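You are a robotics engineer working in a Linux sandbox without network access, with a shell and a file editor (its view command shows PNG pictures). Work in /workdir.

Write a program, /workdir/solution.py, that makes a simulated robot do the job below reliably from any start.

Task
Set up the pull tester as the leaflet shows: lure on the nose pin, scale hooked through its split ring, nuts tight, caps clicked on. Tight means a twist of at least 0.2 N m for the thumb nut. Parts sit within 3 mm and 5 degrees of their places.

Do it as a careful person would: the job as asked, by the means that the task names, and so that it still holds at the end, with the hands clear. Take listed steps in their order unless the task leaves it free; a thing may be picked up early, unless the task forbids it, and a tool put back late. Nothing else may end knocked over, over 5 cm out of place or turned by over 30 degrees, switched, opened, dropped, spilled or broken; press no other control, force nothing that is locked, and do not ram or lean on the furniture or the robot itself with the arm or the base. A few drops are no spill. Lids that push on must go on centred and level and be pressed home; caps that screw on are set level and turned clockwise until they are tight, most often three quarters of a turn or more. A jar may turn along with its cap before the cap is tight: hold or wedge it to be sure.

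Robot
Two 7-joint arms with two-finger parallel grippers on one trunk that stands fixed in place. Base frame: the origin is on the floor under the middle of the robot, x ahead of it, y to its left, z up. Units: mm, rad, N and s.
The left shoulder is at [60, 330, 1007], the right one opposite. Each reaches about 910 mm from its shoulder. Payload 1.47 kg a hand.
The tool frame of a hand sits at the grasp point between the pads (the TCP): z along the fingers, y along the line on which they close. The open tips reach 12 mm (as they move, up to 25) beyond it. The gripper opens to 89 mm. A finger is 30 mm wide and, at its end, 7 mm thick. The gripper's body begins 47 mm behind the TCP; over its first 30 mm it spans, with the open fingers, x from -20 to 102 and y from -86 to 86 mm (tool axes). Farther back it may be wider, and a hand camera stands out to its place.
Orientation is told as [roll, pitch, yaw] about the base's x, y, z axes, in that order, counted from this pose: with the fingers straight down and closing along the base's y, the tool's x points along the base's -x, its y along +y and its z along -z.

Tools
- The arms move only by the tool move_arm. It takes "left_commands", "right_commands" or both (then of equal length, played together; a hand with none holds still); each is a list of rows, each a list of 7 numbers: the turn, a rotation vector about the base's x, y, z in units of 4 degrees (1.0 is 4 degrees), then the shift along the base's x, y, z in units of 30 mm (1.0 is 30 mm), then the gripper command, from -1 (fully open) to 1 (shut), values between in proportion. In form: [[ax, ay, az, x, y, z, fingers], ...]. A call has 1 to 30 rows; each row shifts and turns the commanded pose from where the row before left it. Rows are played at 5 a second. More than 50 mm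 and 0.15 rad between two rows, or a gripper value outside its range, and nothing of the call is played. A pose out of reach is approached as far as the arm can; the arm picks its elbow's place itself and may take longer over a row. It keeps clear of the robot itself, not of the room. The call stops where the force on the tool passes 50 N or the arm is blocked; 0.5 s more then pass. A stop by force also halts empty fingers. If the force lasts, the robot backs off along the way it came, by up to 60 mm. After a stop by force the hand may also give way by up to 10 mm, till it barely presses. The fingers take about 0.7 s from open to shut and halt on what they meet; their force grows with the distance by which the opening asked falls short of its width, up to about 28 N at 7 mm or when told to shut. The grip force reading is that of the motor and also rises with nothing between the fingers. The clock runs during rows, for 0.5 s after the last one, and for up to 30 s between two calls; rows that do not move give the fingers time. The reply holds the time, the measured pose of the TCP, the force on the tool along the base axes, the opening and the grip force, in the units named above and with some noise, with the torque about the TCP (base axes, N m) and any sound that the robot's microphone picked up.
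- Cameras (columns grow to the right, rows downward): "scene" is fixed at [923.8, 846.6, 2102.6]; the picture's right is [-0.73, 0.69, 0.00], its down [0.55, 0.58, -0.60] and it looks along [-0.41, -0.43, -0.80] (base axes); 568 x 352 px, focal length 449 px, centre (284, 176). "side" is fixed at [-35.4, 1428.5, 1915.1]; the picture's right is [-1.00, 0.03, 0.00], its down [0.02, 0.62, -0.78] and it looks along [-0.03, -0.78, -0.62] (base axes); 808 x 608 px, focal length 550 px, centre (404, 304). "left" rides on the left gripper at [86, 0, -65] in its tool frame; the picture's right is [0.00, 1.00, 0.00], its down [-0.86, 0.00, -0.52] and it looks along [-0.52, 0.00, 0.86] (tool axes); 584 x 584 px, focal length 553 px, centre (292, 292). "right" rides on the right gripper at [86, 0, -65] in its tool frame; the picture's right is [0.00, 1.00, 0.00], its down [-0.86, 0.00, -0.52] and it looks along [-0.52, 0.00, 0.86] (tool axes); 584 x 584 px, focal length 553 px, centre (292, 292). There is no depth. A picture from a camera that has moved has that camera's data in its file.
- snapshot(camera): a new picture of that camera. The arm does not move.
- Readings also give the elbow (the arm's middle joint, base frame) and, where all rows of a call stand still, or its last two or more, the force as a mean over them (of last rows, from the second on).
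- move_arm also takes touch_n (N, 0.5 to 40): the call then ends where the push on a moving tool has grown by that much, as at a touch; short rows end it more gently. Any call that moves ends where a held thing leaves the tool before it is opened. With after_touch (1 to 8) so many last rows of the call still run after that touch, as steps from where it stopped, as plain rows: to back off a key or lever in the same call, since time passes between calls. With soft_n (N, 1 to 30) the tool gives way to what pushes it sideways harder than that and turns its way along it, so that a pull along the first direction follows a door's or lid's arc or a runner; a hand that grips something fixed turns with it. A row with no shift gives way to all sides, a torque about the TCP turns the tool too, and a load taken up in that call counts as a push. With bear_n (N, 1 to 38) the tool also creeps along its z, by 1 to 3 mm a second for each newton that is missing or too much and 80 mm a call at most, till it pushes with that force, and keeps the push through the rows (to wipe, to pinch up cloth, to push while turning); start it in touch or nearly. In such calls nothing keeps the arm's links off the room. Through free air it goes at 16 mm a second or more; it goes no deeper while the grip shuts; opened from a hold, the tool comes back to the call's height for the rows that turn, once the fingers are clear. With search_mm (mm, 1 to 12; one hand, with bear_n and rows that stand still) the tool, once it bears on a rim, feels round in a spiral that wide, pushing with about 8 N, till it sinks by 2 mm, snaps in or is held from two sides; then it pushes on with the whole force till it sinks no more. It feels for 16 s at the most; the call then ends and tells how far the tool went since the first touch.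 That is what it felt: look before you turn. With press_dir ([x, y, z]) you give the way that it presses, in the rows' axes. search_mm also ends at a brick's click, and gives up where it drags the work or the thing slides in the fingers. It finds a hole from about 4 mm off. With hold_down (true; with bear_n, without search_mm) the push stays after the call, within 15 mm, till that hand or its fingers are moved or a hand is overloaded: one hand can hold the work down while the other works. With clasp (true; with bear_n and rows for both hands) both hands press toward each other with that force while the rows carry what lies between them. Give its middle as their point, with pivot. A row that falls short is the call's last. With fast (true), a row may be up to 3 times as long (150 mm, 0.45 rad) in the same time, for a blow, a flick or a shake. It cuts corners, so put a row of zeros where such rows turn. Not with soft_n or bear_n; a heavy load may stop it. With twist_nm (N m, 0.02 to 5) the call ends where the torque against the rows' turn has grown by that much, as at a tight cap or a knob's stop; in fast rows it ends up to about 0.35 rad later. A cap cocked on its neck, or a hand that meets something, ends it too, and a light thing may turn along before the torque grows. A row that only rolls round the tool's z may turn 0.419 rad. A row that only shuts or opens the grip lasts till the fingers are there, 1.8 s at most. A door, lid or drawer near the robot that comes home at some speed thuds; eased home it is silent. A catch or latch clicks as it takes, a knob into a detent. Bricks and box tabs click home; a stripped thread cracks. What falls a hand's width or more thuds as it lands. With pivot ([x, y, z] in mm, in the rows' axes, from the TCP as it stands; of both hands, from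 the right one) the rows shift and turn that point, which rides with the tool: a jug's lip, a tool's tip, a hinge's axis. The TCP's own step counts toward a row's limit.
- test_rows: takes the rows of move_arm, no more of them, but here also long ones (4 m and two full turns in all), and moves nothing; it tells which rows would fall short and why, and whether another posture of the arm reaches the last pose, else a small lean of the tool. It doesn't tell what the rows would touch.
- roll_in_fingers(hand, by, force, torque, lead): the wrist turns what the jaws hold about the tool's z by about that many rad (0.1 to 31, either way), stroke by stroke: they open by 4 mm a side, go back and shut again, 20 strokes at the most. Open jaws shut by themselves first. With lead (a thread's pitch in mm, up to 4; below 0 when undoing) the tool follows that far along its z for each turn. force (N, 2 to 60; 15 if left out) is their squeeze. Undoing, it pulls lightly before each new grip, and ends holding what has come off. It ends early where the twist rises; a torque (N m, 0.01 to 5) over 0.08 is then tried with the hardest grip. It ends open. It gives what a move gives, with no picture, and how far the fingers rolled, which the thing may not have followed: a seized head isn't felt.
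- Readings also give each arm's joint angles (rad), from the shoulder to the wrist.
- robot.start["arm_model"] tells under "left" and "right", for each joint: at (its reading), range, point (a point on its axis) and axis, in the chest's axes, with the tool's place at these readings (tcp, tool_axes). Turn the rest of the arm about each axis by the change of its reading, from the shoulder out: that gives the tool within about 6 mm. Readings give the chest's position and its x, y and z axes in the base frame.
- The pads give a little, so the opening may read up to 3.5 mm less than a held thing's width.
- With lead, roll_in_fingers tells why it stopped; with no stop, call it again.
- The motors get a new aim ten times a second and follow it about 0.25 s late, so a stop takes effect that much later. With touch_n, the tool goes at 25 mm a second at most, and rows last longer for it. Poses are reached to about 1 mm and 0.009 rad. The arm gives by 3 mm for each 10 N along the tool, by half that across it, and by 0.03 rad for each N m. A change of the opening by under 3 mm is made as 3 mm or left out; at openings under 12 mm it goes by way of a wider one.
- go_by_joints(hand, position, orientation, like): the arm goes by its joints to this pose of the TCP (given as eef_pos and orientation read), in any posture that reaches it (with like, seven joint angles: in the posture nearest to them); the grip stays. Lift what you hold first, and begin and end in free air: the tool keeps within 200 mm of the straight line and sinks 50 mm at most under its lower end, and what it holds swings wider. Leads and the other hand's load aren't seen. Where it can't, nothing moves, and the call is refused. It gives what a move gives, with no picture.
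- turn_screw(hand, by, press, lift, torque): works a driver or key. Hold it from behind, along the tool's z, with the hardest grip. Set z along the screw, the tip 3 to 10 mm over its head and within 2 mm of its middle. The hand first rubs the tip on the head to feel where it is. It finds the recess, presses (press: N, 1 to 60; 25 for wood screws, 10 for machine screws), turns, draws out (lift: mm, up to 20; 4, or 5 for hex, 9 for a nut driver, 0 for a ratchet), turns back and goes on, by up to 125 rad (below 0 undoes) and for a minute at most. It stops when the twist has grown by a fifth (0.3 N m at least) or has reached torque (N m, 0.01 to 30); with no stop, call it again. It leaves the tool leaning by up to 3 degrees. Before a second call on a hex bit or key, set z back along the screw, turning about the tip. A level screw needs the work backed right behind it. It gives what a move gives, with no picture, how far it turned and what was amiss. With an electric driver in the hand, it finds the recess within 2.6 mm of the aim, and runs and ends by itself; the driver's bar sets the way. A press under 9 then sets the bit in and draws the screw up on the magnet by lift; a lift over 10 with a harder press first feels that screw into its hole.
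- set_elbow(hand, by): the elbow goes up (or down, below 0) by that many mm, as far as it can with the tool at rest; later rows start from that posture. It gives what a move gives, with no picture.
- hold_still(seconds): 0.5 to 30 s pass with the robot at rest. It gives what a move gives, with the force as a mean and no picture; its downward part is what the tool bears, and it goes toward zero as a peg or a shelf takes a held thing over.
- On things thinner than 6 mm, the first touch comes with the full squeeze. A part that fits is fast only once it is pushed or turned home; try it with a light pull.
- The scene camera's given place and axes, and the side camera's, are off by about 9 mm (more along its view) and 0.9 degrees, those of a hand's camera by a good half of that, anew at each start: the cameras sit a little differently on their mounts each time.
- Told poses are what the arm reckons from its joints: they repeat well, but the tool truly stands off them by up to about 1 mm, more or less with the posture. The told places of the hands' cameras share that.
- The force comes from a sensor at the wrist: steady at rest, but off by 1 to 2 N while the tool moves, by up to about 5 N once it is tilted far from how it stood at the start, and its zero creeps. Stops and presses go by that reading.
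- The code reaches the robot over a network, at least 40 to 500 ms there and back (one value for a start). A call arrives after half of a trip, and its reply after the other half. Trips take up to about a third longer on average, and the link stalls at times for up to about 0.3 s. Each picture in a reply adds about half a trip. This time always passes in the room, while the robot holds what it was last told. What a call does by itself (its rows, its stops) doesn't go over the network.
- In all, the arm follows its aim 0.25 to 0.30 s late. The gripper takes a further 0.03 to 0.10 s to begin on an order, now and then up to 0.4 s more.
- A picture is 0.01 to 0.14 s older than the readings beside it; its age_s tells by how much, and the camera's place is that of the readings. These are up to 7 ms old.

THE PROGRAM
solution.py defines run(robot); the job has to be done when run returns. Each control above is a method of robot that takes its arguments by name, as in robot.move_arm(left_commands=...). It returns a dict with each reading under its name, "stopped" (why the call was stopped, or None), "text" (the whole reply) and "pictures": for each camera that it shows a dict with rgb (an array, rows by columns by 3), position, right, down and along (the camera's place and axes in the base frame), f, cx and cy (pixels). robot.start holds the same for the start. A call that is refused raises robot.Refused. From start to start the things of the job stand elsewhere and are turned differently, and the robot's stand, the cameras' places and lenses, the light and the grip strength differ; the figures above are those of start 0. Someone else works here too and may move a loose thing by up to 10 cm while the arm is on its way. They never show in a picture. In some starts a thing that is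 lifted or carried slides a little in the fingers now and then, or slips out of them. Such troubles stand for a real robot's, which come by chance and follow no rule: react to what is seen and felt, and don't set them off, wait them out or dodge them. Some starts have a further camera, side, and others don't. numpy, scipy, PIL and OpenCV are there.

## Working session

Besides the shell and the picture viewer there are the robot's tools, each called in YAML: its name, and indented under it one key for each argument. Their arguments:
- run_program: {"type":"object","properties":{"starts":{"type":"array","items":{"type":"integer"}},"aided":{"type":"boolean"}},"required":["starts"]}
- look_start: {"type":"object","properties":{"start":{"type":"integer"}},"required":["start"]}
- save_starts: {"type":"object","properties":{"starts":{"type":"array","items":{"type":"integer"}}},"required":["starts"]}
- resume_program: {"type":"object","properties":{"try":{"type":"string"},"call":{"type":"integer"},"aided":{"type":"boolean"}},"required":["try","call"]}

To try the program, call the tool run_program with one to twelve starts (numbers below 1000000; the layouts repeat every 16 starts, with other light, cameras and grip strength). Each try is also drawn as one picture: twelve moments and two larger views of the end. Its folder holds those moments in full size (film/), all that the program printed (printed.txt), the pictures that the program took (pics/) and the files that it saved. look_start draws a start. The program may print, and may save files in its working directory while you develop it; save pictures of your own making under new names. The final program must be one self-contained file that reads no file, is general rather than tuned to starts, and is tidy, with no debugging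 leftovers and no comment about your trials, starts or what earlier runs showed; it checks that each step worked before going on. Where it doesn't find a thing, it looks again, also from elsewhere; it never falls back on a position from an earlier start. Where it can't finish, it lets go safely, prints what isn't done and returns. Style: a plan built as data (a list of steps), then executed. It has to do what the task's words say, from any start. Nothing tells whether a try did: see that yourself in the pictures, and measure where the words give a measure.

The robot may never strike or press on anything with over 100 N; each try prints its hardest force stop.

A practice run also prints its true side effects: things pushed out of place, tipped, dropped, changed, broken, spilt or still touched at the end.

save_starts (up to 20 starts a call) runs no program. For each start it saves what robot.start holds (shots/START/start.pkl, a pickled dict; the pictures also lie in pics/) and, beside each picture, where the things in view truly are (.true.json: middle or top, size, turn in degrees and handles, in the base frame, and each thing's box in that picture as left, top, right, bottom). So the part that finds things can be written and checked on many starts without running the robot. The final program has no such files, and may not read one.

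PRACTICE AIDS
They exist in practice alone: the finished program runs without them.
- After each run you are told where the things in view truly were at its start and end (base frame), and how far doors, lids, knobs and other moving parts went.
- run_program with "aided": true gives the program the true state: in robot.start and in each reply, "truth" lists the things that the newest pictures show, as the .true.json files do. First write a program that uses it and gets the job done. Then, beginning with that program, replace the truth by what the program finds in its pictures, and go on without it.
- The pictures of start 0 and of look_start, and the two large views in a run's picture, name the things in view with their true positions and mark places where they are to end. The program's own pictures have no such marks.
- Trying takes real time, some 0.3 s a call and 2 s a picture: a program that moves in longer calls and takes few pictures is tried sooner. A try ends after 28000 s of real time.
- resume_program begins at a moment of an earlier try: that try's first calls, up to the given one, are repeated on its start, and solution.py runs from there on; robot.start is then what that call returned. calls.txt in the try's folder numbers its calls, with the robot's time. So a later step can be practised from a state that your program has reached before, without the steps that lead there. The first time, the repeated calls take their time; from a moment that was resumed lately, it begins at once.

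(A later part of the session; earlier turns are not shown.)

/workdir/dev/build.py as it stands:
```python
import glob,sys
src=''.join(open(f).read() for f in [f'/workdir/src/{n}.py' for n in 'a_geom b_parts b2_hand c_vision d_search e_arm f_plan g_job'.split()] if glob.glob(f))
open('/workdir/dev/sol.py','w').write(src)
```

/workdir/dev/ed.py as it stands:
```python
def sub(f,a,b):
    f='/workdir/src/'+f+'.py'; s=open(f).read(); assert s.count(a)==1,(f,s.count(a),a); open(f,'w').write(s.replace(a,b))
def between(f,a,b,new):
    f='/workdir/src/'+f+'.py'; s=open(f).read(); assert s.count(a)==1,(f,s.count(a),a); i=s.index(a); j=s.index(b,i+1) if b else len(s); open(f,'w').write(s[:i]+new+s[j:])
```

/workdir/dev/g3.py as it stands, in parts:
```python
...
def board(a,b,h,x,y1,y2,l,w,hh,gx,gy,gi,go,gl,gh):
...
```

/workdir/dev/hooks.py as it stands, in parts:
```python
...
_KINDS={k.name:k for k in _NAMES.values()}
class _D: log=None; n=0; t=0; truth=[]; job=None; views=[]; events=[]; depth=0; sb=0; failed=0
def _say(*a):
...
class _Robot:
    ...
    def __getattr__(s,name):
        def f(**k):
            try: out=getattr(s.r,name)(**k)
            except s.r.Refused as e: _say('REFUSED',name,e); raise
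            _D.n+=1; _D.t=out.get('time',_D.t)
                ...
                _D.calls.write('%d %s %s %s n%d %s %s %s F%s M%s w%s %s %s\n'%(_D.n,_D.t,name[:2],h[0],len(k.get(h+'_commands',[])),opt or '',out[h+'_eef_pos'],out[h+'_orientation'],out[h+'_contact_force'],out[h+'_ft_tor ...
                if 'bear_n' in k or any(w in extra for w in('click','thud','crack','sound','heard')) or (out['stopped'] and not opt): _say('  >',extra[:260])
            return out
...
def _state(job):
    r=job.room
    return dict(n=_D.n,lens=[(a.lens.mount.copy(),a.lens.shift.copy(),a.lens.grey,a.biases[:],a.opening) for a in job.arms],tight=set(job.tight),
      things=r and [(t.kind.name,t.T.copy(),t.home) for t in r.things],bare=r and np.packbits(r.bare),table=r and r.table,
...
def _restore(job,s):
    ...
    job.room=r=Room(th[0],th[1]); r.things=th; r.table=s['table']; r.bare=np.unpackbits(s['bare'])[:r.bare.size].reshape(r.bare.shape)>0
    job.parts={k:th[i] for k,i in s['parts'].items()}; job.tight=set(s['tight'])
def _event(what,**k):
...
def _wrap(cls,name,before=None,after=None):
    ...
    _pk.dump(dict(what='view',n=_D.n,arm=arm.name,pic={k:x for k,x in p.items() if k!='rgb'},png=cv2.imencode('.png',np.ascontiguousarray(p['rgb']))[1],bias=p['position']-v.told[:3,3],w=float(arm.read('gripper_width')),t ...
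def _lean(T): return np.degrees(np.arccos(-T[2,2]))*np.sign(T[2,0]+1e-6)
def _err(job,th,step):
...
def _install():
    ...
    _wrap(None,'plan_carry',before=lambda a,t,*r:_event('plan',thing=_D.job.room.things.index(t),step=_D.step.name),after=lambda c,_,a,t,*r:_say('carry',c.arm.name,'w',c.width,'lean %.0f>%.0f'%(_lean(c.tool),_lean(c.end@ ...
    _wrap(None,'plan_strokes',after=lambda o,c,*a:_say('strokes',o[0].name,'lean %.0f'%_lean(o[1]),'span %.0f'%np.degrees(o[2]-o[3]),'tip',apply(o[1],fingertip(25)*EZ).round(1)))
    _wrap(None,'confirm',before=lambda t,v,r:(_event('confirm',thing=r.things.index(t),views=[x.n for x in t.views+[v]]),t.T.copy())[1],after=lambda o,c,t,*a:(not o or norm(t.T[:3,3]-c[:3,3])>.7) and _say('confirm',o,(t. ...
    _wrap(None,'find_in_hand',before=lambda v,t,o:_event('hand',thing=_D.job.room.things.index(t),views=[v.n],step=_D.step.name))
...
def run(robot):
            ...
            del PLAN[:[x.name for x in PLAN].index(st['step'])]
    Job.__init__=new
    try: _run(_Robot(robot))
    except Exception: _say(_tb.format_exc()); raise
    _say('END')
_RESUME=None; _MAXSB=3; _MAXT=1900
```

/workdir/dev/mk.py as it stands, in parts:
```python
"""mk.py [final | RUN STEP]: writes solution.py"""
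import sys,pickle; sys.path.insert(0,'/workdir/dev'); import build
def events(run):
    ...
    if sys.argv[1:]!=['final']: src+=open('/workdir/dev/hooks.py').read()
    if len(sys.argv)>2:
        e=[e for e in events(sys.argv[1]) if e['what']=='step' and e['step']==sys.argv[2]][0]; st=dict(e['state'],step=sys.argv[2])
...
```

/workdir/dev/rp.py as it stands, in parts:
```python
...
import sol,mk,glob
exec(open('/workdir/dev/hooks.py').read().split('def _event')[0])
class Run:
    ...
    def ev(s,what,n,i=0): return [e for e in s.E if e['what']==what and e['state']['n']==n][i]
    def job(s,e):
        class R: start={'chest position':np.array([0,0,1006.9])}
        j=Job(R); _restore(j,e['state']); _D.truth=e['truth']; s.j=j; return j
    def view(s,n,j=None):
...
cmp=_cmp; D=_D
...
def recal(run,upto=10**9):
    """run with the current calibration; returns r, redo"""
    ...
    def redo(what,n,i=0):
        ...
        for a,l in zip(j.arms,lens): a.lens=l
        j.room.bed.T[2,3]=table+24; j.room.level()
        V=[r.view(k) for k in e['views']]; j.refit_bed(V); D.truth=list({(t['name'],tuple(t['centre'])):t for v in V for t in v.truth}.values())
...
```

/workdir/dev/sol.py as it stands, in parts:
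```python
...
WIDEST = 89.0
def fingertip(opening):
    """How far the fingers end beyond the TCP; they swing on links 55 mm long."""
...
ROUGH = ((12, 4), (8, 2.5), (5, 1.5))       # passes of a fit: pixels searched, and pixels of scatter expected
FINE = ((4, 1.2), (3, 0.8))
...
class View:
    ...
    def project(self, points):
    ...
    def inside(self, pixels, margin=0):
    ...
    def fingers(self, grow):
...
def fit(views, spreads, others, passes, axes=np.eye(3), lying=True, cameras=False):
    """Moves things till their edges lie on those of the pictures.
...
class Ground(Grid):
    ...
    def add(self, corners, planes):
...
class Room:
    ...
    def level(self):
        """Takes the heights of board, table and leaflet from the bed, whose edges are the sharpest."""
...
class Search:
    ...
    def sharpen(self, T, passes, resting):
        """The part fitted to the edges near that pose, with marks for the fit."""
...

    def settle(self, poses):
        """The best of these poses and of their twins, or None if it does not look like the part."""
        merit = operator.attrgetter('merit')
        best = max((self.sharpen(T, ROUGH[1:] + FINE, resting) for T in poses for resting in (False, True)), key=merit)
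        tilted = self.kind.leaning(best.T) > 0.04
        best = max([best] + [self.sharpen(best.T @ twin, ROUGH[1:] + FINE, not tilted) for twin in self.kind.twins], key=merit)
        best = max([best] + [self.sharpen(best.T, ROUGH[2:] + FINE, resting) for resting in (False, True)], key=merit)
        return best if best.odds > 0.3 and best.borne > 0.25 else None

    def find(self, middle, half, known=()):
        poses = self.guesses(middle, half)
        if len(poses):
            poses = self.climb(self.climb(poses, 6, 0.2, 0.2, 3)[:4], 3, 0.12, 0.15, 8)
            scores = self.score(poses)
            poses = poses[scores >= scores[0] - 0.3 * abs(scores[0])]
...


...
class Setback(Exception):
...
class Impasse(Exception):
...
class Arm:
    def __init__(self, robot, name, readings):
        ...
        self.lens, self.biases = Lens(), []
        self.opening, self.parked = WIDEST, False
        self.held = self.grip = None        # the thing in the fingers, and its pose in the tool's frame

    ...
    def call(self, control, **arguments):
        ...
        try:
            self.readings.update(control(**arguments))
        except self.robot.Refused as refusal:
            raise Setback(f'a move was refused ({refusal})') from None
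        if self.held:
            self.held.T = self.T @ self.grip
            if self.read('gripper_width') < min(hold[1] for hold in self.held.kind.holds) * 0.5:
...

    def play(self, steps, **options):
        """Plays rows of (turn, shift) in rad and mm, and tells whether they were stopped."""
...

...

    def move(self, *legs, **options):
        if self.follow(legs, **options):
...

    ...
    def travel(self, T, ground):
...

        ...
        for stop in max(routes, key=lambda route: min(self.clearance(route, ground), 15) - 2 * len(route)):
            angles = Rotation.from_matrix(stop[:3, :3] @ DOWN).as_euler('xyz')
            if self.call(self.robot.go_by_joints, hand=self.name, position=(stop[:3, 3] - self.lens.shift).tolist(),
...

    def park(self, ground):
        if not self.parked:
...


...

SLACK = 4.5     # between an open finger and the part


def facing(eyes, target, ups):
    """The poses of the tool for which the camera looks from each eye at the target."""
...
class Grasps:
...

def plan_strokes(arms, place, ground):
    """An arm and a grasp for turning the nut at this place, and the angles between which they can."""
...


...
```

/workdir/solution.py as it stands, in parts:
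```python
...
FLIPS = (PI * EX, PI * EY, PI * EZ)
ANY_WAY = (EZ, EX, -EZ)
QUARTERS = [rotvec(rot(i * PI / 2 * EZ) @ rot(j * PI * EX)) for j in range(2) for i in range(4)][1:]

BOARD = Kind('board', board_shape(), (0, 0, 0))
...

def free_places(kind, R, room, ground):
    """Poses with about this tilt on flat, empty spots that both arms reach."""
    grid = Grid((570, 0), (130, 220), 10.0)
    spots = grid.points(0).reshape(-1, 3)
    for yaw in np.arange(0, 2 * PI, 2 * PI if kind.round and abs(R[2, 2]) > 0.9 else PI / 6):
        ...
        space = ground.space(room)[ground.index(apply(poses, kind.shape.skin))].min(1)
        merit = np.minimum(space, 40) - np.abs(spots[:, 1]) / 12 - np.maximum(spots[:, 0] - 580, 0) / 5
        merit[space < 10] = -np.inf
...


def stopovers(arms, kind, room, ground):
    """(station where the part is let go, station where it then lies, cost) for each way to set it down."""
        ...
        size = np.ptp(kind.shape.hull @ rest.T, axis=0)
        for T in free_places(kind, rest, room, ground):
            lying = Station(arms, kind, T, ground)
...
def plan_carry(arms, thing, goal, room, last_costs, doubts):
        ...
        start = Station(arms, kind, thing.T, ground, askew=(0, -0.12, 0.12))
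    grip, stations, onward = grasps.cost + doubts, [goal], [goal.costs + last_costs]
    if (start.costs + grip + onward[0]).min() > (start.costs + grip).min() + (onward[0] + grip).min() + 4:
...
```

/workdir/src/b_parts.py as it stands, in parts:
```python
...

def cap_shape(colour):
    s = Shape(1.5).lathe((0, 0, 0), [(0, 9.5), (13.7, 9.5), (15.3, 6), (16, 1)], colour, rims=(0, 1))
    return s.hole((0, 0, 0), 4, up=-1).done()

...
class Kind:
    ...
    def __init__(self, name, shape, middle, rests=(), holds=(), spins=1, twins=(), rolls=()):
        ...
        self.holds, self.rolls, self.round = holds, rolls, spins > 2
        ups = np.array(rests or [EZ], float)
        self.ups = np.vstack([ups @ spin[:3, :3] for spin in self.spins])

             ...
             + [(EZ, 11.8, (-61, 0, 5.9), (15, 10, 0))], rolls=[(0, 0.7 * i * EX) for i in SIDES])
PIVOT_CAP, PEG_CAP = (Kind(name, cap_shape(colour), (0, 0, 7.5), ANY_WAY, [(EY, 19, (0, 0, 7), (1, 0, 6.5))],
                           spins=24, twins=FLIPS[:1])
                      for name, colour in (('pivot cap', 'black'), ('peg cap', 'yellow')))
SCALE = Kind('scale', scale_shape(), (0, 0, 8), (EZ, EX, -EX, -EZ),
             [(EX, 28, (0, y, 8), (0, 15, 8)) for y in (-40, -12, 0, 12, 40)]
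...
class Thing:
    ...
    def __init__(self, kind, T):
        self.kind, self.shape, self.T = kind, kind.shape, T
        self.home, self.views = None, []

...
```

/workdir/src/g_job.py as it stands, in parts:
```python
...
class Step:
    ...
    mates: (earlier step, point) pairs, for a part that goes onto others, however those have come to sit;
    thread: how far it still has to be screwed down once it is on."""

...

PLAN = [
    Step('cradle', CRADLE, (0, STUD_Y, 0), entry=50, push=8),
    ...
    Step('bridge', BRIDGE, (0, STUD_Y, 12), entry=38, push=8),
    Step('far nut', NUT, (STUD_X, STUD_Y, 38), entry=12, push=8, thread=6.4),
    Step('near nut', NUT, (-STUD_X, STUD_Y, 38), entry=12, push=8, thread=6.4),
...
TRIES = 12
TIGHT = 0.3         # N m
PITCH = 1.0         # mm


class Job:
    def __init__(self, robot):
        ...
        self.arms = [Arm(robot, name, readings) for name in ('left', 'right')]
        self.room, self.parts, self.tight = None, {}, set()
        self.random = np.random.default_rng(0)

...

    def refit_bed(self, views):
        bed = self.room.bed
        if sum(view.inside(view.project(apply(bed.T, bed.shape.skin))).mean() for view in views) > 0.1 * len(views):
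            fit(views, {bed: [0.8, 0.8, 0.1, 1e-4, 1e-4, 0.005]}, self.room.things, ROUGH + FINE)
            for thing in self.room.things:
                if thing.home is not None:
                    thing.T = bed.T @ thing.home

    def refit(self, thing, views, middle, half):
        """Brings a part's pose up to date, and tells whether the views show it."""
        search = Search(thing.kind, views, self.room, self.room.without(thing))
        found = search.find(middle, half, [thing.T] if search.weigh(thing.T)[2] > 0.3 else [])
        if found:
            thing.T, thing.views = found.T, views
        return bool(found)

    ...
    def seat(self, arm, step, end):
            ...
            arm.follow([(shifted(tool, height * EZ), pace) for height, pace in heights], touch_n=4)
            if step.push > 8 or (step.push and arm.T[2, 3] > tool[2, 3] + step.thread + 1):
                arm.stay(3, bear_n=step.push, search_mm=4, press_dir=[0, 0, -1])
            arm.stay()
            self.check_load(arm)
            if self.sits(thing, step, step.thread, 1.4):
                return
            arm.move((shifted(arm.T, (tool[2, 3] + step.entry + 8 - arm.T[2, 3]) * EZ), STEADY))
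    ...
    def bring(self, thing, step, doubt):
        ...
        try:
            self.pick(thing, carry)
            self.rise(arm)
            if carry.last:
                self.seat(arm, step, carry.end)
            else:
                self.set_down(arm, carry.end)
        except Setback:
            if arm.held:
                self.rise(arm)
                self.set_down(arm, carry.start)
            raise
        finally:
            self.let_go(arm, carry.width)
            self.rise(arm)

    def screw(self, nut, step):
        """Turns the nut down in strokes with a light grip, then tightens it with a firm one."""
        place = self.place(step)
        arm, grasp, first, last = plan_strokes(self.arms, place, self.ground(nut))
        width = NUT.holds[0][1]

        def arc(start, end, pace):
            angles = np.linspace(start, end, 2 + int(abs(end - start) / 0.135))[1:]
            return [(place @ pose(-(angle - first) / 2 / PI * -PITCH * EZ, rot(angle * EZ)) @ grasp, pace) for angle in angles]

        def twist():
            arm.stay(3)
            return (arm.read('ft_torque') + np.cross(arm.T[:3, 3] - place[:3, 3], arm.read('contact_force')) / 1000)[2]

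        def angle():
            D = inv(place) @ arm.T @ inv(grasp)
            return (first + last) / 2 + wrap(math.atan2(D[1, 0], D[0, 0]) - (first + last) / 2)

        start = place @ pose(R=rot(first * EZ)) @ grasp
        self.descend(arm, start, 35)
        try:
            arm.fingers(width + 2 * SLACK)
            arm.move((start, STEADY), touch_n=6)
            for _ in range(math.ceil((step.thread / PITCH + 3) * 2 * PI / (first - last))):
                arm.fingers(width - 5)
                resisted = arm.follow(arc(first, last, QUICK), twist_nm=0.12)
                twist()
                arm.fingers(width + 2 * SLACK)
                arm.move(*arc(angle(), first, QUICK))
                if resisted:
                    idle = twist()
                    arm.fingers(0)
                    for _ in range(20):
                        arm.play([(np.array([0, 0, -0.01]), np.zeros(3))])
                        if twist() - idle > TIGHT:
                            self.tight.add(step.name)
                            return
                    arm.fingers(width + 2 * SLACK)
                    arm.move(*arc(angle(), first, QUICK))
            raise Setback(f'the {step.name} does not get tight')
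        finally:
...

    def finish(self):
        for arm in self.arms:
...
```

View /tmp/o.png

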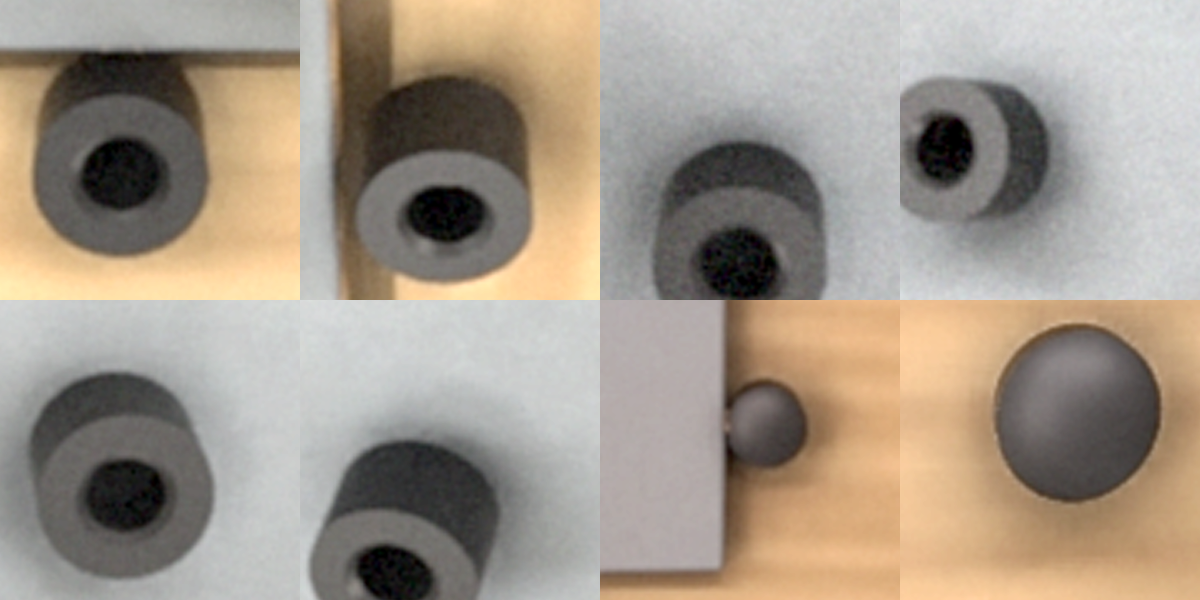

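```bash
cd /workdir/dev && python3 - <<'EOF'
from ed import *
s=open('rp.py').read().replace("j.room.bed.T[2,3]=table+24; j.room.level()","j.room.bed.T[2,3]=table+24; j.room.board.T[2,3]=table+10; j.room.table=table"); open('rp.py','w').write(s)
sub('b_parts','def cap_shape(colour):','def cap_shape(colour, bore):')
sub('b_parts','s.hole((0, 0, 0), 4, up=-1).done()','s.hole((0, 0, 0), bore, up=-1, weight=3).done()')
between('b_parts','PIVOT_CAP, PEG_CAP =','SCALE = Kind','''PIVOT_CAP, PEG_CAP = (Kind(name, shape, (0, 0, 7.5), ANY_WAY, [(EY, 19, (0, 0, 7), (1, 0, 6.5))],
                           spins=24, twins=FLIPS[:1])
                      for name, shape in (('pivot cap', cap_shape('black', 4.25)), ('peg cap', cap_shape('yellow', 3.9))))
''')
sub('b_parts','''        ups = np.array(rests or [EZ], float)
''','''        if self.round:
            heights, turns = np.linspace(-0.98, 0.98, 60), 2.4 * np.arange(60)
            shakes = np.arccos(heights)[:, None] * np.column_stack([np.cos(turns), np.sin(turns), 0 * turns])
        else:
            shakes = [angle * axis for axis in np.eye(3) for angle in (-0.35, -0.15, 0.15, 0.35)]
            shakes += list(np.outer(np.arange(1, 12) * PI / 6, np.eye(3)[np.ptp(shape.hull, axis=0).argmax()]))
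        self.shakes = [turned(np.eye(4), turn, self.middle) for turn in shakes]
        ups = np.array(rests or [EZ], float)
''')
between('d_search','    def settle(self, poses):','    def find(self','''    def settle(self, poses):
        """The best of these poses and of others turned from it, or None if it does not look like the part."""
        def best_of(poses, ways, *rivals):
            things = [self.sharpen(T, ROUGH[1:] + FINE, resting) for T in poses for resting in ways]
            return max(things + list(rivals), key=operator.attrgetter('merit'))

        best = best_of(poses, (False, True))
        if best.odds > 0.2 and (self.kind.leaning(best.T) > 0.04 or best.borne < 0.55):
            best = best_of([best.T @ shake for shake in self.kind.shakes], [False], best)
        best = best_of([best.T @ twin for twin in self.kind.twins], [self.kind.leaning(best.T) < 0.04], best)
        best = best_of([best.T], (False, True), best)
        return best if best.odds > 0.3 and best.borne > 0.25 else None

''')
# arm
between('e_arm','    def play(self','    def move(self','''    def play(self, poses, **options):
        """Plays one row for each pose, and tells whether they were stopped."""
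        grip = 1 - 2 * self.opening / WIDEST
        rows = [np.round([*rotvec(B[:3, :3] @ A[:3, :3].T) / math.radians(4), *(B - A)[:3, 3] / 30, grip], 5).tolist()
                for A, B in itertools.pairwise([self.T, *poses])]
        return any(self.call(self.robot.move_arm, **{f'{self.name}_commands': rows[i:i + 30]}, **options)
                   for i in range(0, len(rows), 30))

    def stay(self, rows=1, **options):
        return self.play([self.T] * rows, **options)

    def follow(self, legs, **options):
        """Goes in straight lines through (pose, mm in a row) pairs, and tells whether it was stopped."""
        poses, at = [], self.T
        for T, pace in legs:
            turn, shift = rotvec(T[:3, :3] @ at[:3, :3].T), T[:3, 3] - at[:3, 3]
            count = math.ceil(max(norm(shift) / pace, norm(turn) / min(0.14, pace / 50), 0.1))
            poses += [pose(at[:3, 3] + share * shift, rot(share * turn) @ at[:3, :3])
                      for share in np.arange(1, count + 1) / count]
            at = T
        return self.play(poses, **options)

''')
between('e_arm','''            angles = Rotation.from_matrix(stop''','    def park(','''            self.swing_to(stop)
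        self.stay()

    def swing_to(self, T):
        """Turns the joints evenly till the tool has this pose."""
        joints, angles = self.joints(T)[0], Rotation.from_matrix(T[:3, :3] @ DOWN).as_euler('xyz')
        try:
            stopped = self.call(self.robot.go_by_joints, hand=self.name, position=(T[:3, 3] - self.lens.shift).tolist(),
                                orientation=angles.tolist(), like=joints.tolist())
        except self.robot.Refused:
            count = 2 + int(np.abs(joints - self.read('joint angles')).max() / 0.1)
            way = self.tool(np.linspace(self.read('joint angles'), joints, count))[1:-1]
            stopped = self.follow([(stop, QUICK) for stop in (*way, T)])
        if stopped:
            raise Setback('the arm was stopped on its way')

''')
sub('e_arm','''        try:
            self.readings.update(control(**arguments))
        except self.robot.Refused as refusal:
            raise Setback(f'a move was refused ({refusal})') from None
''','''        self.readings.update(control(**arguments))
        self.clicked |= 'click' in self.readings['text'].lower()
''')
sub('e_arm','self.opening, self.parked = WIDEST, False','self.opening, self.parked, self.clicked = WIDEST, False, False')
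between('f_plan','def plan_strokes(',None,'''class Twister:
    """The arm and the grasp that turn the nut at this place in the least time, stroke by stroke."""

    def __init__(self, arms, place, ground):
        grasps, count = Grasps(NUT), len(NUT.spins)
        tools = ((place @ NUT.spins)[:, None] @ grasps.T).reshape(-1, 4, 4)
        costs = rate_tools(arms, tools, np.tile(grasps.width, count), ground, 35).reshape(len(arms), count, -1)
        paces = 0.095 / np.sqrt(np.maximum(norm(grasps.T[:, :2, 2]), 0.1))
        spans = np.arange(2, 20)
        totals = np.array([np.max([np.roll(costs, i, axis=1) for i in range(span + 1)], axis=0)
                           + grasps.cost + 12 / span + 0.5 / paces for span in spans])
        if np.isinf(totals.min()):
            raise Setback('no hand can turn the nut')
        span, arm, first, i = np.unravel_index(totals.argmin(), totals.shape)
        self.arm, self.grasp, self.width, self.pace = arms[arm], grasps.T[i], grasps.width[i], paces[i]
        self.start, self.span = place @ NUT.spins[first], spans[span] * 2 * PI / count

    def tool(self, angle):
        """The tool's pose so far into a stroke."""
        return self.start @ pose(-angle / (2 * PI) * PITCH * EZ, rot(-angle * EZ)) @ self.grasp

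    def angle(self):
        D = inv(self.start) @ self.arm.T @ inv(self.grasp)
        return self.span / 2 + wrap(-math.atan2(D[1, 0], D[0, 0]) - self.span / 2)

    def turn(self, to, **options):
        angles = np.linspace(self.angle(), to, 2 + int(abs(to - self.angle()) / self.pace))[1:]
        return self.arm.play([self.tool(angle) for angle in angles], fast=bool(self.pace > 0.14), **options)

    def back(self):
        self.arm.fingers(self.width + 2 * SLACK)
        if self.turn(0):
            raise Setback('the hand met something at the nut')

    def grip(self):
        self.arm.fingers(0)
        if abs(self.arm.read('gripper_width') - self.width) > 3:
            raise Setback('the fingers did not close on the nut')

    def stroke(self, most):
        """Turns the nut till the twist has grown by `most`. Tells by what angle, and whether it was so."""
        self.grip()
        resisted, angle = self.turn(self.span, twist_nm=most), self.angle()
        self.back()
        return angle, resisted

    def twist(self):
        lever = (self.arm.T[:3, 3] - self.start[:3, 3]) / 1000
        return (self.arm.read('ft_torque') + np.cross(lever, self.arm.read('contact_force')))[2]

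    def test(self):
        """The twist that the nut bears as the fingers go slowly over one of its flats."""
        idle, loaded = [], []
        for _ in range(3):
            self.arm.stay()
            idle.append(self.twist())
        self.grip()
        for angle in np.linspace(0.08, min(self.span, 0.7), 9):
            self.turn(angle)
            loaded.append(self.twist())
            if loaded[-1] > np.mean(idle) + 2 * TIGHT:
                break
        self.back()
        return np.mean(sorted(loaded)[-2:]) - np.mean(idle)
''')
sub('f_plan','SLACK = 4.5     # between an open finger and the part\n','''SLACK = 4.5     # between an open finger and the part
TIGHT = 0.21    # N m
PITCH = 1.0     # of the studs' thread
''')
sub('g_job','''TIGHT = 0.3         # N m
PITCH = 1.0         # mm
''','')
between('g_job','    def screw(self','    def finish(self','''    def screw(self, nut, step):
        """Turns the nut down till it resists, and on till the fingers only slip over its flats."""
        place = self.place(step)
        twister = Twister(self.arms, place, self.ground(nut))
        arm, turned_by, resisted = twister.arm, 0, False
        due = (nut.T[2, 3] - place[2, 3] + 1) / PITCH * 2 * PI + 3.5
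        self.descend(arm, twister.tool(0), 35)
        try:
            arm.fingers(twister.width + 2 * SLACK)
            arm.move((twister.tool(0), STEADY), touch_n=6)
            nut.threaded = True
            while turned_by < (step.thread / PITCH + 4) * 2 * PI:
                angle, stopped = twister.stroke(2 * TIGHT if resisted else TIGHT)
                turned_by += max(angle, 1.5)
                if stopped and not resisted:
                    due, resisted = turned_by + 3.5, True
                if turned_by > due:
                    if twister.test() > TIGHT:
                        self.finished.add(step.name)
                        return
                    due, resisted = turned_by + 2 * PI, False
            raise Setback(f'the {step.name} does not get tight')
        finally:
            self.let_go(arm, twister.width)
            self.rise(arm)

    def press(self, cap, step):
        """Pushes a cap home with the ends of the shut fingers."""
        top = apply(cap.T, cap.shape.hull[:, 2].max() * EZ)
        arm, tool = choose_push(self.arms, top, self.ground(cap))
        self.descend(arm, tool, 20)
        try:
            arm.fingers(0)
            arm.clicked = False
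            arm.follow([(shifted(tool, 4 * EZ), STEADY), (shifted(tool, -6 * EZ), SLOW)], touch_n=4)
            arm.stay(12, bear_n=step.push, press_dir=[0, 0, -1])
            self.finished.add(step.name)
        finally:
            self.rise(arm)

    def carry_out(self, step):
        """Works at a step till a close look shows that it is done."""
        setbacks = 0
        for _ in range(TRIES):
            try:
                thing = self.locate(step)
                if not (thing.threaded or self.sits(thing, step, step.rest)):
                    self.finished.discard(step.name)
                    self.bring(thing, step, min(setbacks, 3))
                elif step.rest and not (step.name in self.finished and self.sits(thing, step)):
                    (self.screw if step.thread else self.press)(thing, step)
                else:
                    thing.home = inv(self.room.bed.T) @ thing.T
                    return
            except (Setback, self.refused) as setback:
                print(f'{step.name}: {setback}')
                setbacks += 1
        raise Impasse(f'the {step.name} could not be fitted')

''')
sub('g_job','''        self.room, self.parts, self.tight = None, {}, set()
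''','''        self.room, self.parts, self.refused = None, {}, robot.Refused
        self.finished = set()       # the steps whose part has been tightened or pressed home
''')
sub('b_parts','self.home, self.views = None, []','self.home, self.views, self.threaded = None, [], False')
between('g_job','''    thread: how far''','PLAN = [','''    rest: how far above its place it may come to rest, till it is screwed down (by `thread` mm) or pressed home."""

    def __init__(self, name, kind, place, turn=0.0, entry=0.0, push=0, mates=(), rest=0.0, thread=0.0):
        self.name, self.kind, self.place = name, kind, pose(place, rot(turn * EZ))
        self.entry, self.push, self.mates, self.rest, self.thread = entry, push, mates, rest, thread


''')
s=open('/workdir/src/g_job.py').read().replace('push=8, thread=6.4','push=8, rest=8, thread=6.4').replace('push=28','push=30, rest=5'); open('/workdir/src/g_job.py','w').write(s)
sub('g_job','''            if step.push > 8 or (step.push and arm.T[2, 3] > tool[2, 3] + step.thread + 1):
                arm.stay(3, bear_n=step.push, search_mm=4, press_dir=[0, 0, -1])
            arm.stay()
            self.check_load(arm)
            if self.sits(thing, step, step.thread, 1.4):
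''','''            if step.push and arm.T[2, 3] > tool[2, 3] + max(step.rest - 1, 1):
                arm.stay(3, bear_n=8, search_mm=4, press_dir=[0, 0, -1])
            arm.stay()
            self.check_load(arm)
            if self.sits(thing, step, step.rest, 1.4):
''')
between('g_job','''        try:
            self.pick(thing, carry)''','    def screw(','''        try:
            self.pick(thing, carry)
            self.rise(arm)
            if carry.last:
                self.seat(arm, step, carry.end)
            else:
                self.set_down(arm, carry.end)
        except (Setback, self.refused):
            self.put_back(arm, carry.start)
            raise
        finally:
            self.let_go(arm, carry.width)
            self.rise(arm)

    def put_back(self, arm, T):
        """Sets down what the hand holds where it came from, or failing that, on what is under it."""
        try:
            if arm.held:
                self.rise(arm)
                self.set_down(arm, T)
        except (Setback, self.refused):
            if arm.held:
                arm.follow([(shifted(arm.T, (self.room.table - arm.T[2, 3]) * EZ), STEADY)], touch_n=4)

''')
between('g_job','    def refit_bed(','    def refit(','''    def refit_bed(self, views):
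        """Follows the bed, which stands loose, and the parts on it."""
        bed = self.room.bed
        if np.mean([view.inside(view.project(apply(bed.T, bed.shape.skin))).mean() for view in views]) < 0.1:
            return
        for _ in range(8):
            before = bed.T
            fit(views, {bed: [0.8, 0.8, 0.1, 1e-4, 1e-4, 0.005]}, self.room.things, ROUGH + FINE)
            for thing in self.room.things:
                if thing.home is not None:
                    thing.T = bed.T @ thing.home
            if norm(offset(before, bed.T) * (1, 1, 1, 0, 0, 150)) < 1:
                break

''')
sub('f_plan','''class Twister:''','''def choose_push(arms, point, ground):
    """An arm and a pose of its tool for which the ends of the shut fingers bear on this point from above."""
    lean, heading = (a.reshape(-1, 1) for a in np.meshgrid(np.arange(-4, 5) * 0.15, np.arange(24) * PI / 12))
    R = rot(heading * EZ) @ rot(lean * EY) @ DOWN
    corners = np.column_stack([-15 * np.sign(R[:, 2, 0].round(3)), 0 * lean, fingertip(0) + 0 * lean])
    tools = pose(point - (R @ corners[..., None])[..., 0], R)
    costs = rate_tools(arms, tools, np.zeros(len(tools)), ground, 25) + 0.5 * (lean[:, 0] != 0)
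    which, best = np.unravel_index(costs.argmin(), costs.shape)
    if np.isinf(costs[which, best]):
        raise Setback('no hand can press there')
    return arms[which], tools[best]


class Twister:''')
s=open('hooks.py').read().replace('set(job.tight)','set(job.finished)').replace("job.tight=","job.finished=")
s=s.replace('''    _wrap(None,'plan_strokes',after=lambda o,c,*a:_say('strokes',o[0].name,'lean %.0f'%_lean(o[1]),'span %.0f'%np.degrees(o[2]-o[3]),'tip',apply(o[1],fingertip(25)*EZ).round(1)))
''','''    _wrap(Twister,'__init__',after=lambda _,c,o,*a:_say('strokes',o.arm.name,'lean %.0f'%_lean(o.grasp),'span %.0f'%np.degrees(o.span),'tip',apply(o.grasp,fingertip(25)*EZ).round(1)))
    _wrap(Twister,'stroke',after=lambda o,c,t,m:(o[1] or m>.3) and _say('stroke %.2f'%m,'%.2f'%o[0],o[1]))
    _wrap(Twister,'test',after=lambda o,c,t:_say('test %.2f'%o))
    _wrap(None,'choose_push',after=lambda o,c,*a:_say('push',o[0].name,'lean %.0f'%_lean(o[1])))
''').replace("np.arccos(-T[2,2]))*","np.arccos(np.clip(-T[2,2],-1,1)))*")
s=s.replace('''            try: out=getattr(s.r,name)(**k)
''','''            if _D.t>_MAXT+150 or _tm.time()-_D.t0>_MAXREAL: raise SystemError('dev: out of time')
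            try: out=getattr(s.r,name)(**k)
''').replace("failed=0","failed=0; t0=_tm.time()")
s=s.replace('''    Job.__init__=new
''','''    Job.__init__=new
    _say('cwd',_os.getcwd(),robot.start['left_eef_pos'])
    skip=_SKIP.get(round(float(robot.start['left_eef_pos'][0]),1),_SKIP.get(0,()))
    PLAN[:]=[x for x in PLAN if x.name not in skip]
''').replace("_MAXT=1900","_MAXT=1500; _MAXREAL=2400; _SKIP={}")
s=s.replace("any(w in extra for w in('click','thud','crack','sound','heard'))","any(w in extra.lower() for w in('click','thud','crack','sound','hear','micro'))")
open('hooks.py','w').write(s)
EOF
grep -n "kinds = \[step.kind" /workdir/src/g_job.py; ./x <<'EOF'
r,redo=recal('011_start13')
for n in (157,742,787,811,867):
    e,j,V,t=redo('refit',n,0); t0=time.time(); print(n,j.refit(t,V,*e['args']),cmp(t),'%.1fs'%(time.time()-t0))
print([ (e['what'],e['state']['n']) for e in r.E if e['what']=='plan'])
for n in (742,787,867):
    e=r.ev('plan',n); j=r.job(e); t=j.room.things[e['thing']]; step=STEPS['pivot cap']
    if n==742: e,j,V,t=redo('refit',n,0); j.refit(t,V,*e['args'])
    j.parts['lever']=[x for x in j.room.things if x.kind is LEVER][0]
    for hop in range(4):
        t0=time.time()
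        try: c=plan_carry(j.arms,t,Station(j.arms,t.kind,j.place(step),j.ground(t),18),j.room,0,0)
        except Setback as s: print(n,s); break
        print(n,c.arm.name,'lean %.0f>%.0f'%(np.degrees(np.arccos(-c.tool[2,2])),np.degrees(np.arccos(-(c.end@c.grasp)[2,2]))),apply(c.grasp,fingertip(19)*EZ),c.end[:3,3],c.end[:3,2],'%.1fs'%(time.time()-t0)); t.T=c.end
        if c.last: break
EOF
```

```text
110:        kinds = [step.kind for step in PLAN]Traceback (most recent call last):
  File "/tmp/xQlJe.py", line 5, in <module>
    e,j,V,t=redo('refit',n,0); t0=time.time(); print(n,j.refit(t,V,*e['args']),cmp(t),'%.1fs'%(time.time()-t0))
            ~~~~^^^^^^^^^^^^^
  File "/workdir/dev/rp.py", line 36, in redo
    e=r.ev(what,n,i); j=r.job(e)
                        ~~~~~^^^
  File "/workdir/dev/rp.py", line 17, in job
    j=Job(R); _restore(j,e['state']); _D.truth=e['truth']; s.j=j; return j
  File "/workdir/dev/sol.py", line 1538, in __init__
    self.room, self.parts, self.refused = None, {}, robot.Refused
                                                    ^^^^^^^^^^^^^
AttributeError: type object 'R' has no attribute 'Refused'
```

```bash
cd /workdir/dev && sed -i "s/class R: start=/class R: Refused=KeyError; start=/" rp.py t9.py && sed -i 's/kinds = \[step.kind for step in PLAN\]/kinds = [step.kind for step in STEPS.values()]/' ../src/g_job.py && cat > /tmp/a.py <<'EOF'
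r,redo=recal('011_start13')
for n in (157,742,787,811,867):
    e,j,V,t=redo('refit',n,0); t0=time.time(); print(n,j.refit(t,V,*e['args']),cmp(t),'%.1fs'%(time.time()-t0))
for n in (742,787,867):
    e=r.ev('plan',n); j=r.job(e); t=j.room.things[e['thing']]; step=STEPS['pivot cap']
    if n==742: e,j,V,t=redo('refit',n,0); j.refit(t,V,*e['args'])
    for hop in range(4):
        t0=time.time()
        try: c=plan_carry(j.arms,t,Station(j.arms,t.kind,j.place(step),j.ground(t),18),j.room,0,0)
        except Setback as s: print(n,s); break
        print(n,c.arm.name,'lean %.0f>%.0f'%(np.degrees(np.arccos(-c.tool[2,2])),np.degrees(np.arccos(-(c.end@c.grasp)[2,2]))),apply(c.grasp,fingertip(19)*EZ),c.end[:3,3],c.end[:3,2],'%.1fs'%(time.time()-t0)); t.T=c.end
        if c.last: break
EOF
./x < /tmp/a.py
```

```text
157 True thumb nut at [517.  -50.9 750.5] tilt 47.8 /47 err [-0.   0.1 -0.5] dyaw 0 3.8s
742 True pivot cap at [ 511.2 -171.3  748.9] tilt 90.5 /90 err [ 0.2  0.7 -0.1] dyaw 0 3.1s
787 True pivot cap at [ 513.3 -169.4  746.5] tilt 179.9 /180 err [ 0.3 -0.4 -1.5] dyaw 0 0.6s
811 True pivot cap at [579.7  -0.7 757.3] tilt 180.0 /180 err [ 0.7  0.3 -0.7] dyaw 0 0.8s
867 True pivot cap at [578.4   4.4 756.9] tilt 180.0 /180 err [ 0.4  0.4 -1.1] dyaw 0 0.9s
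742 left lean 6>0 [ 4.  0. 12.] [583.75  -6.5  758.86] [-0.5   0.87  0.  ] 4.2s
742 right lean 60>30 [-9.22  0.    2.98] [ 731.09 -183.84  775.37] [0. 0. 1.] 0.4s
787 left lean 0>nan [-10.    0.   11.5] [580.     0.   765.17] [-0.  0. -1.] 3.1s
787 right lean 30>60 [5.79 0.   6.96] [576.25   6.5  758.67] [ 0.5  -0.87  0.  ] 3.2s
787 right lean 0>0 [-6.5  0.   2. ] [583.75  -6.5  758.67] [-0.5   0.87  0.  ] 3.4s
787 right lean 60>30 [-9.22  0.    2.98] [ 730.71 -184.02  775.4 ] [0. 0. 1.] 0.6s
867 no grasp takes the pivot cap to its place/tmp/xpKQs.py:13: RuntimeWarning: invalid value encountered in arccos
  print(n,c.arm.name,'lean %.0f>%.0f'%(np.degrees(np.arccos(-c.tool[2,2])),np.degrees(np.arccos(-(c.end@c.grasp)[2,2]))),apply(c.grasp,fingertip(19)*EZ),c.end[:3,3],c.end[:3,2],'%.1fs'%(time.time()-t0)); t.T=c.end
```

```bash
cd /workdir/dev && python3 - <<'EOF'
from ed import *
sub('b_parts','''ANY_WAY = (EZ, EX, -EZ)
''','''ANY_WAY = (EZ, EX, -EZ)
TO_UPRIGHT = [(0, rot(i * PI / 4 * EZ) @ (0.45 * EX)) for i in range(8)]
''')
sub('b_parts','''           spins=24, twins=FLIPS[:1])
LEVER''','''           spins=24, twins=FLIPS[:1], rolls=TO_UPRIGHT)
LEVER''')
sub('b_parts','''                           spins=24, twins=FLIPS[:1])
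''','''                           spins=24, twins=FLIPS[:1], rolls=TO_UPRIGHT + [(1, 0.4 * i * EY) for i in SIDES])
''')
sub('f_plan','''def free_places(kind, R, room, ground):
    """Poses with about this tilt on flat, empty spots that both arms reach."""
    grid = Grid((570, 0), (130, 220), 10.0)
''','''def free_places(kind, R, room, ground, focus):
    """Poses with this tilt on flat, empty spots near the focus."""
    grid = Grid((570, 0), (130, 300), 10.0)
''')
sub('f_plan','''np.abs(spots[:, 1]) / 12 - np.maximum(spots[:, 0] - 580, 0) / 5''','''np.abs(spots[:, 1] - focus[1]) / 8 - np.maximum(spots[:, 0] - focus[0], 0) / 4''')
sub('f_plan','def stopovers(arms, kind, room, ground):','def stopovers(arms, kind, room, ground, focus):')
sub('f_plan','free_places(kind, rest, room, ground):','free_places(kind, rest, room, ground, focus):')
between('f_plan','''    grip, stations, onward = grasps.cost''','''    if np.isinf(totals.min()):
        raise Setback(f'no grasp''','''    grip, ways, onward = grasps.cost + doubts, [], [goal.costs + last_costs]
    totals, least = start.costs + grip + np.array(onward), (start.costs + grip).min() + (onward[0] + grip).min()
    for count, focus in enumerate(FOCUSES):
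        if totals.min() > least + (25 if count else 4):
            ways += stopovers(arms, kind, room, ground, focus)
            for _ in range(4):
                best = np.min(onward, axis=0) + grip
                onward = onward[:1] + [put.costs + cost + (get.costs + best).min() for put, get, cost in ways]
            totals = start.costs + grip + np.array(onward)
    stations = [goal] + [put for put, _, _ in ways]
''')
sub('f_plan','''TIGHT = 0.21''','''FOCUSES = [(580, 0), (470, 0), (520, 200), (520, -200)]     # about which parts are set down on their way
TIGHT = 0.21''')
s=open('mk.py').read().replace("    if len(sys.argv)>2:","    src+=os.environ.get('X','')+'\\n' if os.environ.get('X') else ''\n    if len(sys.argv)>2:").replace("import sys,pickle","import os,sys,pickle"); open('mk.py','w').write(s)
EOF
sed -i '2,3d' /tmp/a.py; ./x < /tmp/a.py 2>&1 | grep -v -i "warn\|print("; cd ..; X="_N=('bridge','far nut','near nut'); _SKIP={0:_N,426.0:[s.name for s in PLAN[5:]]}; _MAXT=1100" python3 dev/mk.py; tail -2 solution.py
```

```text
742 left lean 51>14 [-6.45  0.   -0.87] [580.     3.26 753.49] [ 0.   -0.43  0.9 ] 8.9s
742 right lean 16>10 [5.08 0.   6.96] [ 731.09 -183.84  775.37] [0. 0. 1.] 0.7s
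787 left lean 60>7 [7.93 0.   0.03] [583.45  -5.98 763.25] [-0.46  0.8  -0.39] 8.7s
787 right lean 23>0 [ 6.5  0.  -3. ] [583.75  -6.5  758.67] [-0.5   0.87  0.  ] 9.2s
787 right lean 60>30 [-9.22  0.    2.98] [ 730.71 -184.02  775.4 ] [0. 0. 1.] 0.5s
867 right lean 60>7 [7.93 0.   0.03] [583.45  -5.98 763.25] [-0.46  0.8  -0.39] 9.8s
867 right lean 63>24 [3.17 0.   3.13] [577.69   2.31 753.16] [ 0.31 -0.31  0.9 ] 9.0s
867 right lean 16>10 [-4.76  0.    5.22] [ 731.6  -183.27  775.33] [0. 0. 1.] 0.6s
_RESUME=None; _MAXSB=3; _MAXT=1500; _MAXREAL=2400; _SKIP={}
_N=('bridge','far nut','near nut'); _SKIP={0:_N,426.0:[s.name for s in PLAN[5:]]}; _MAXT=1100
```

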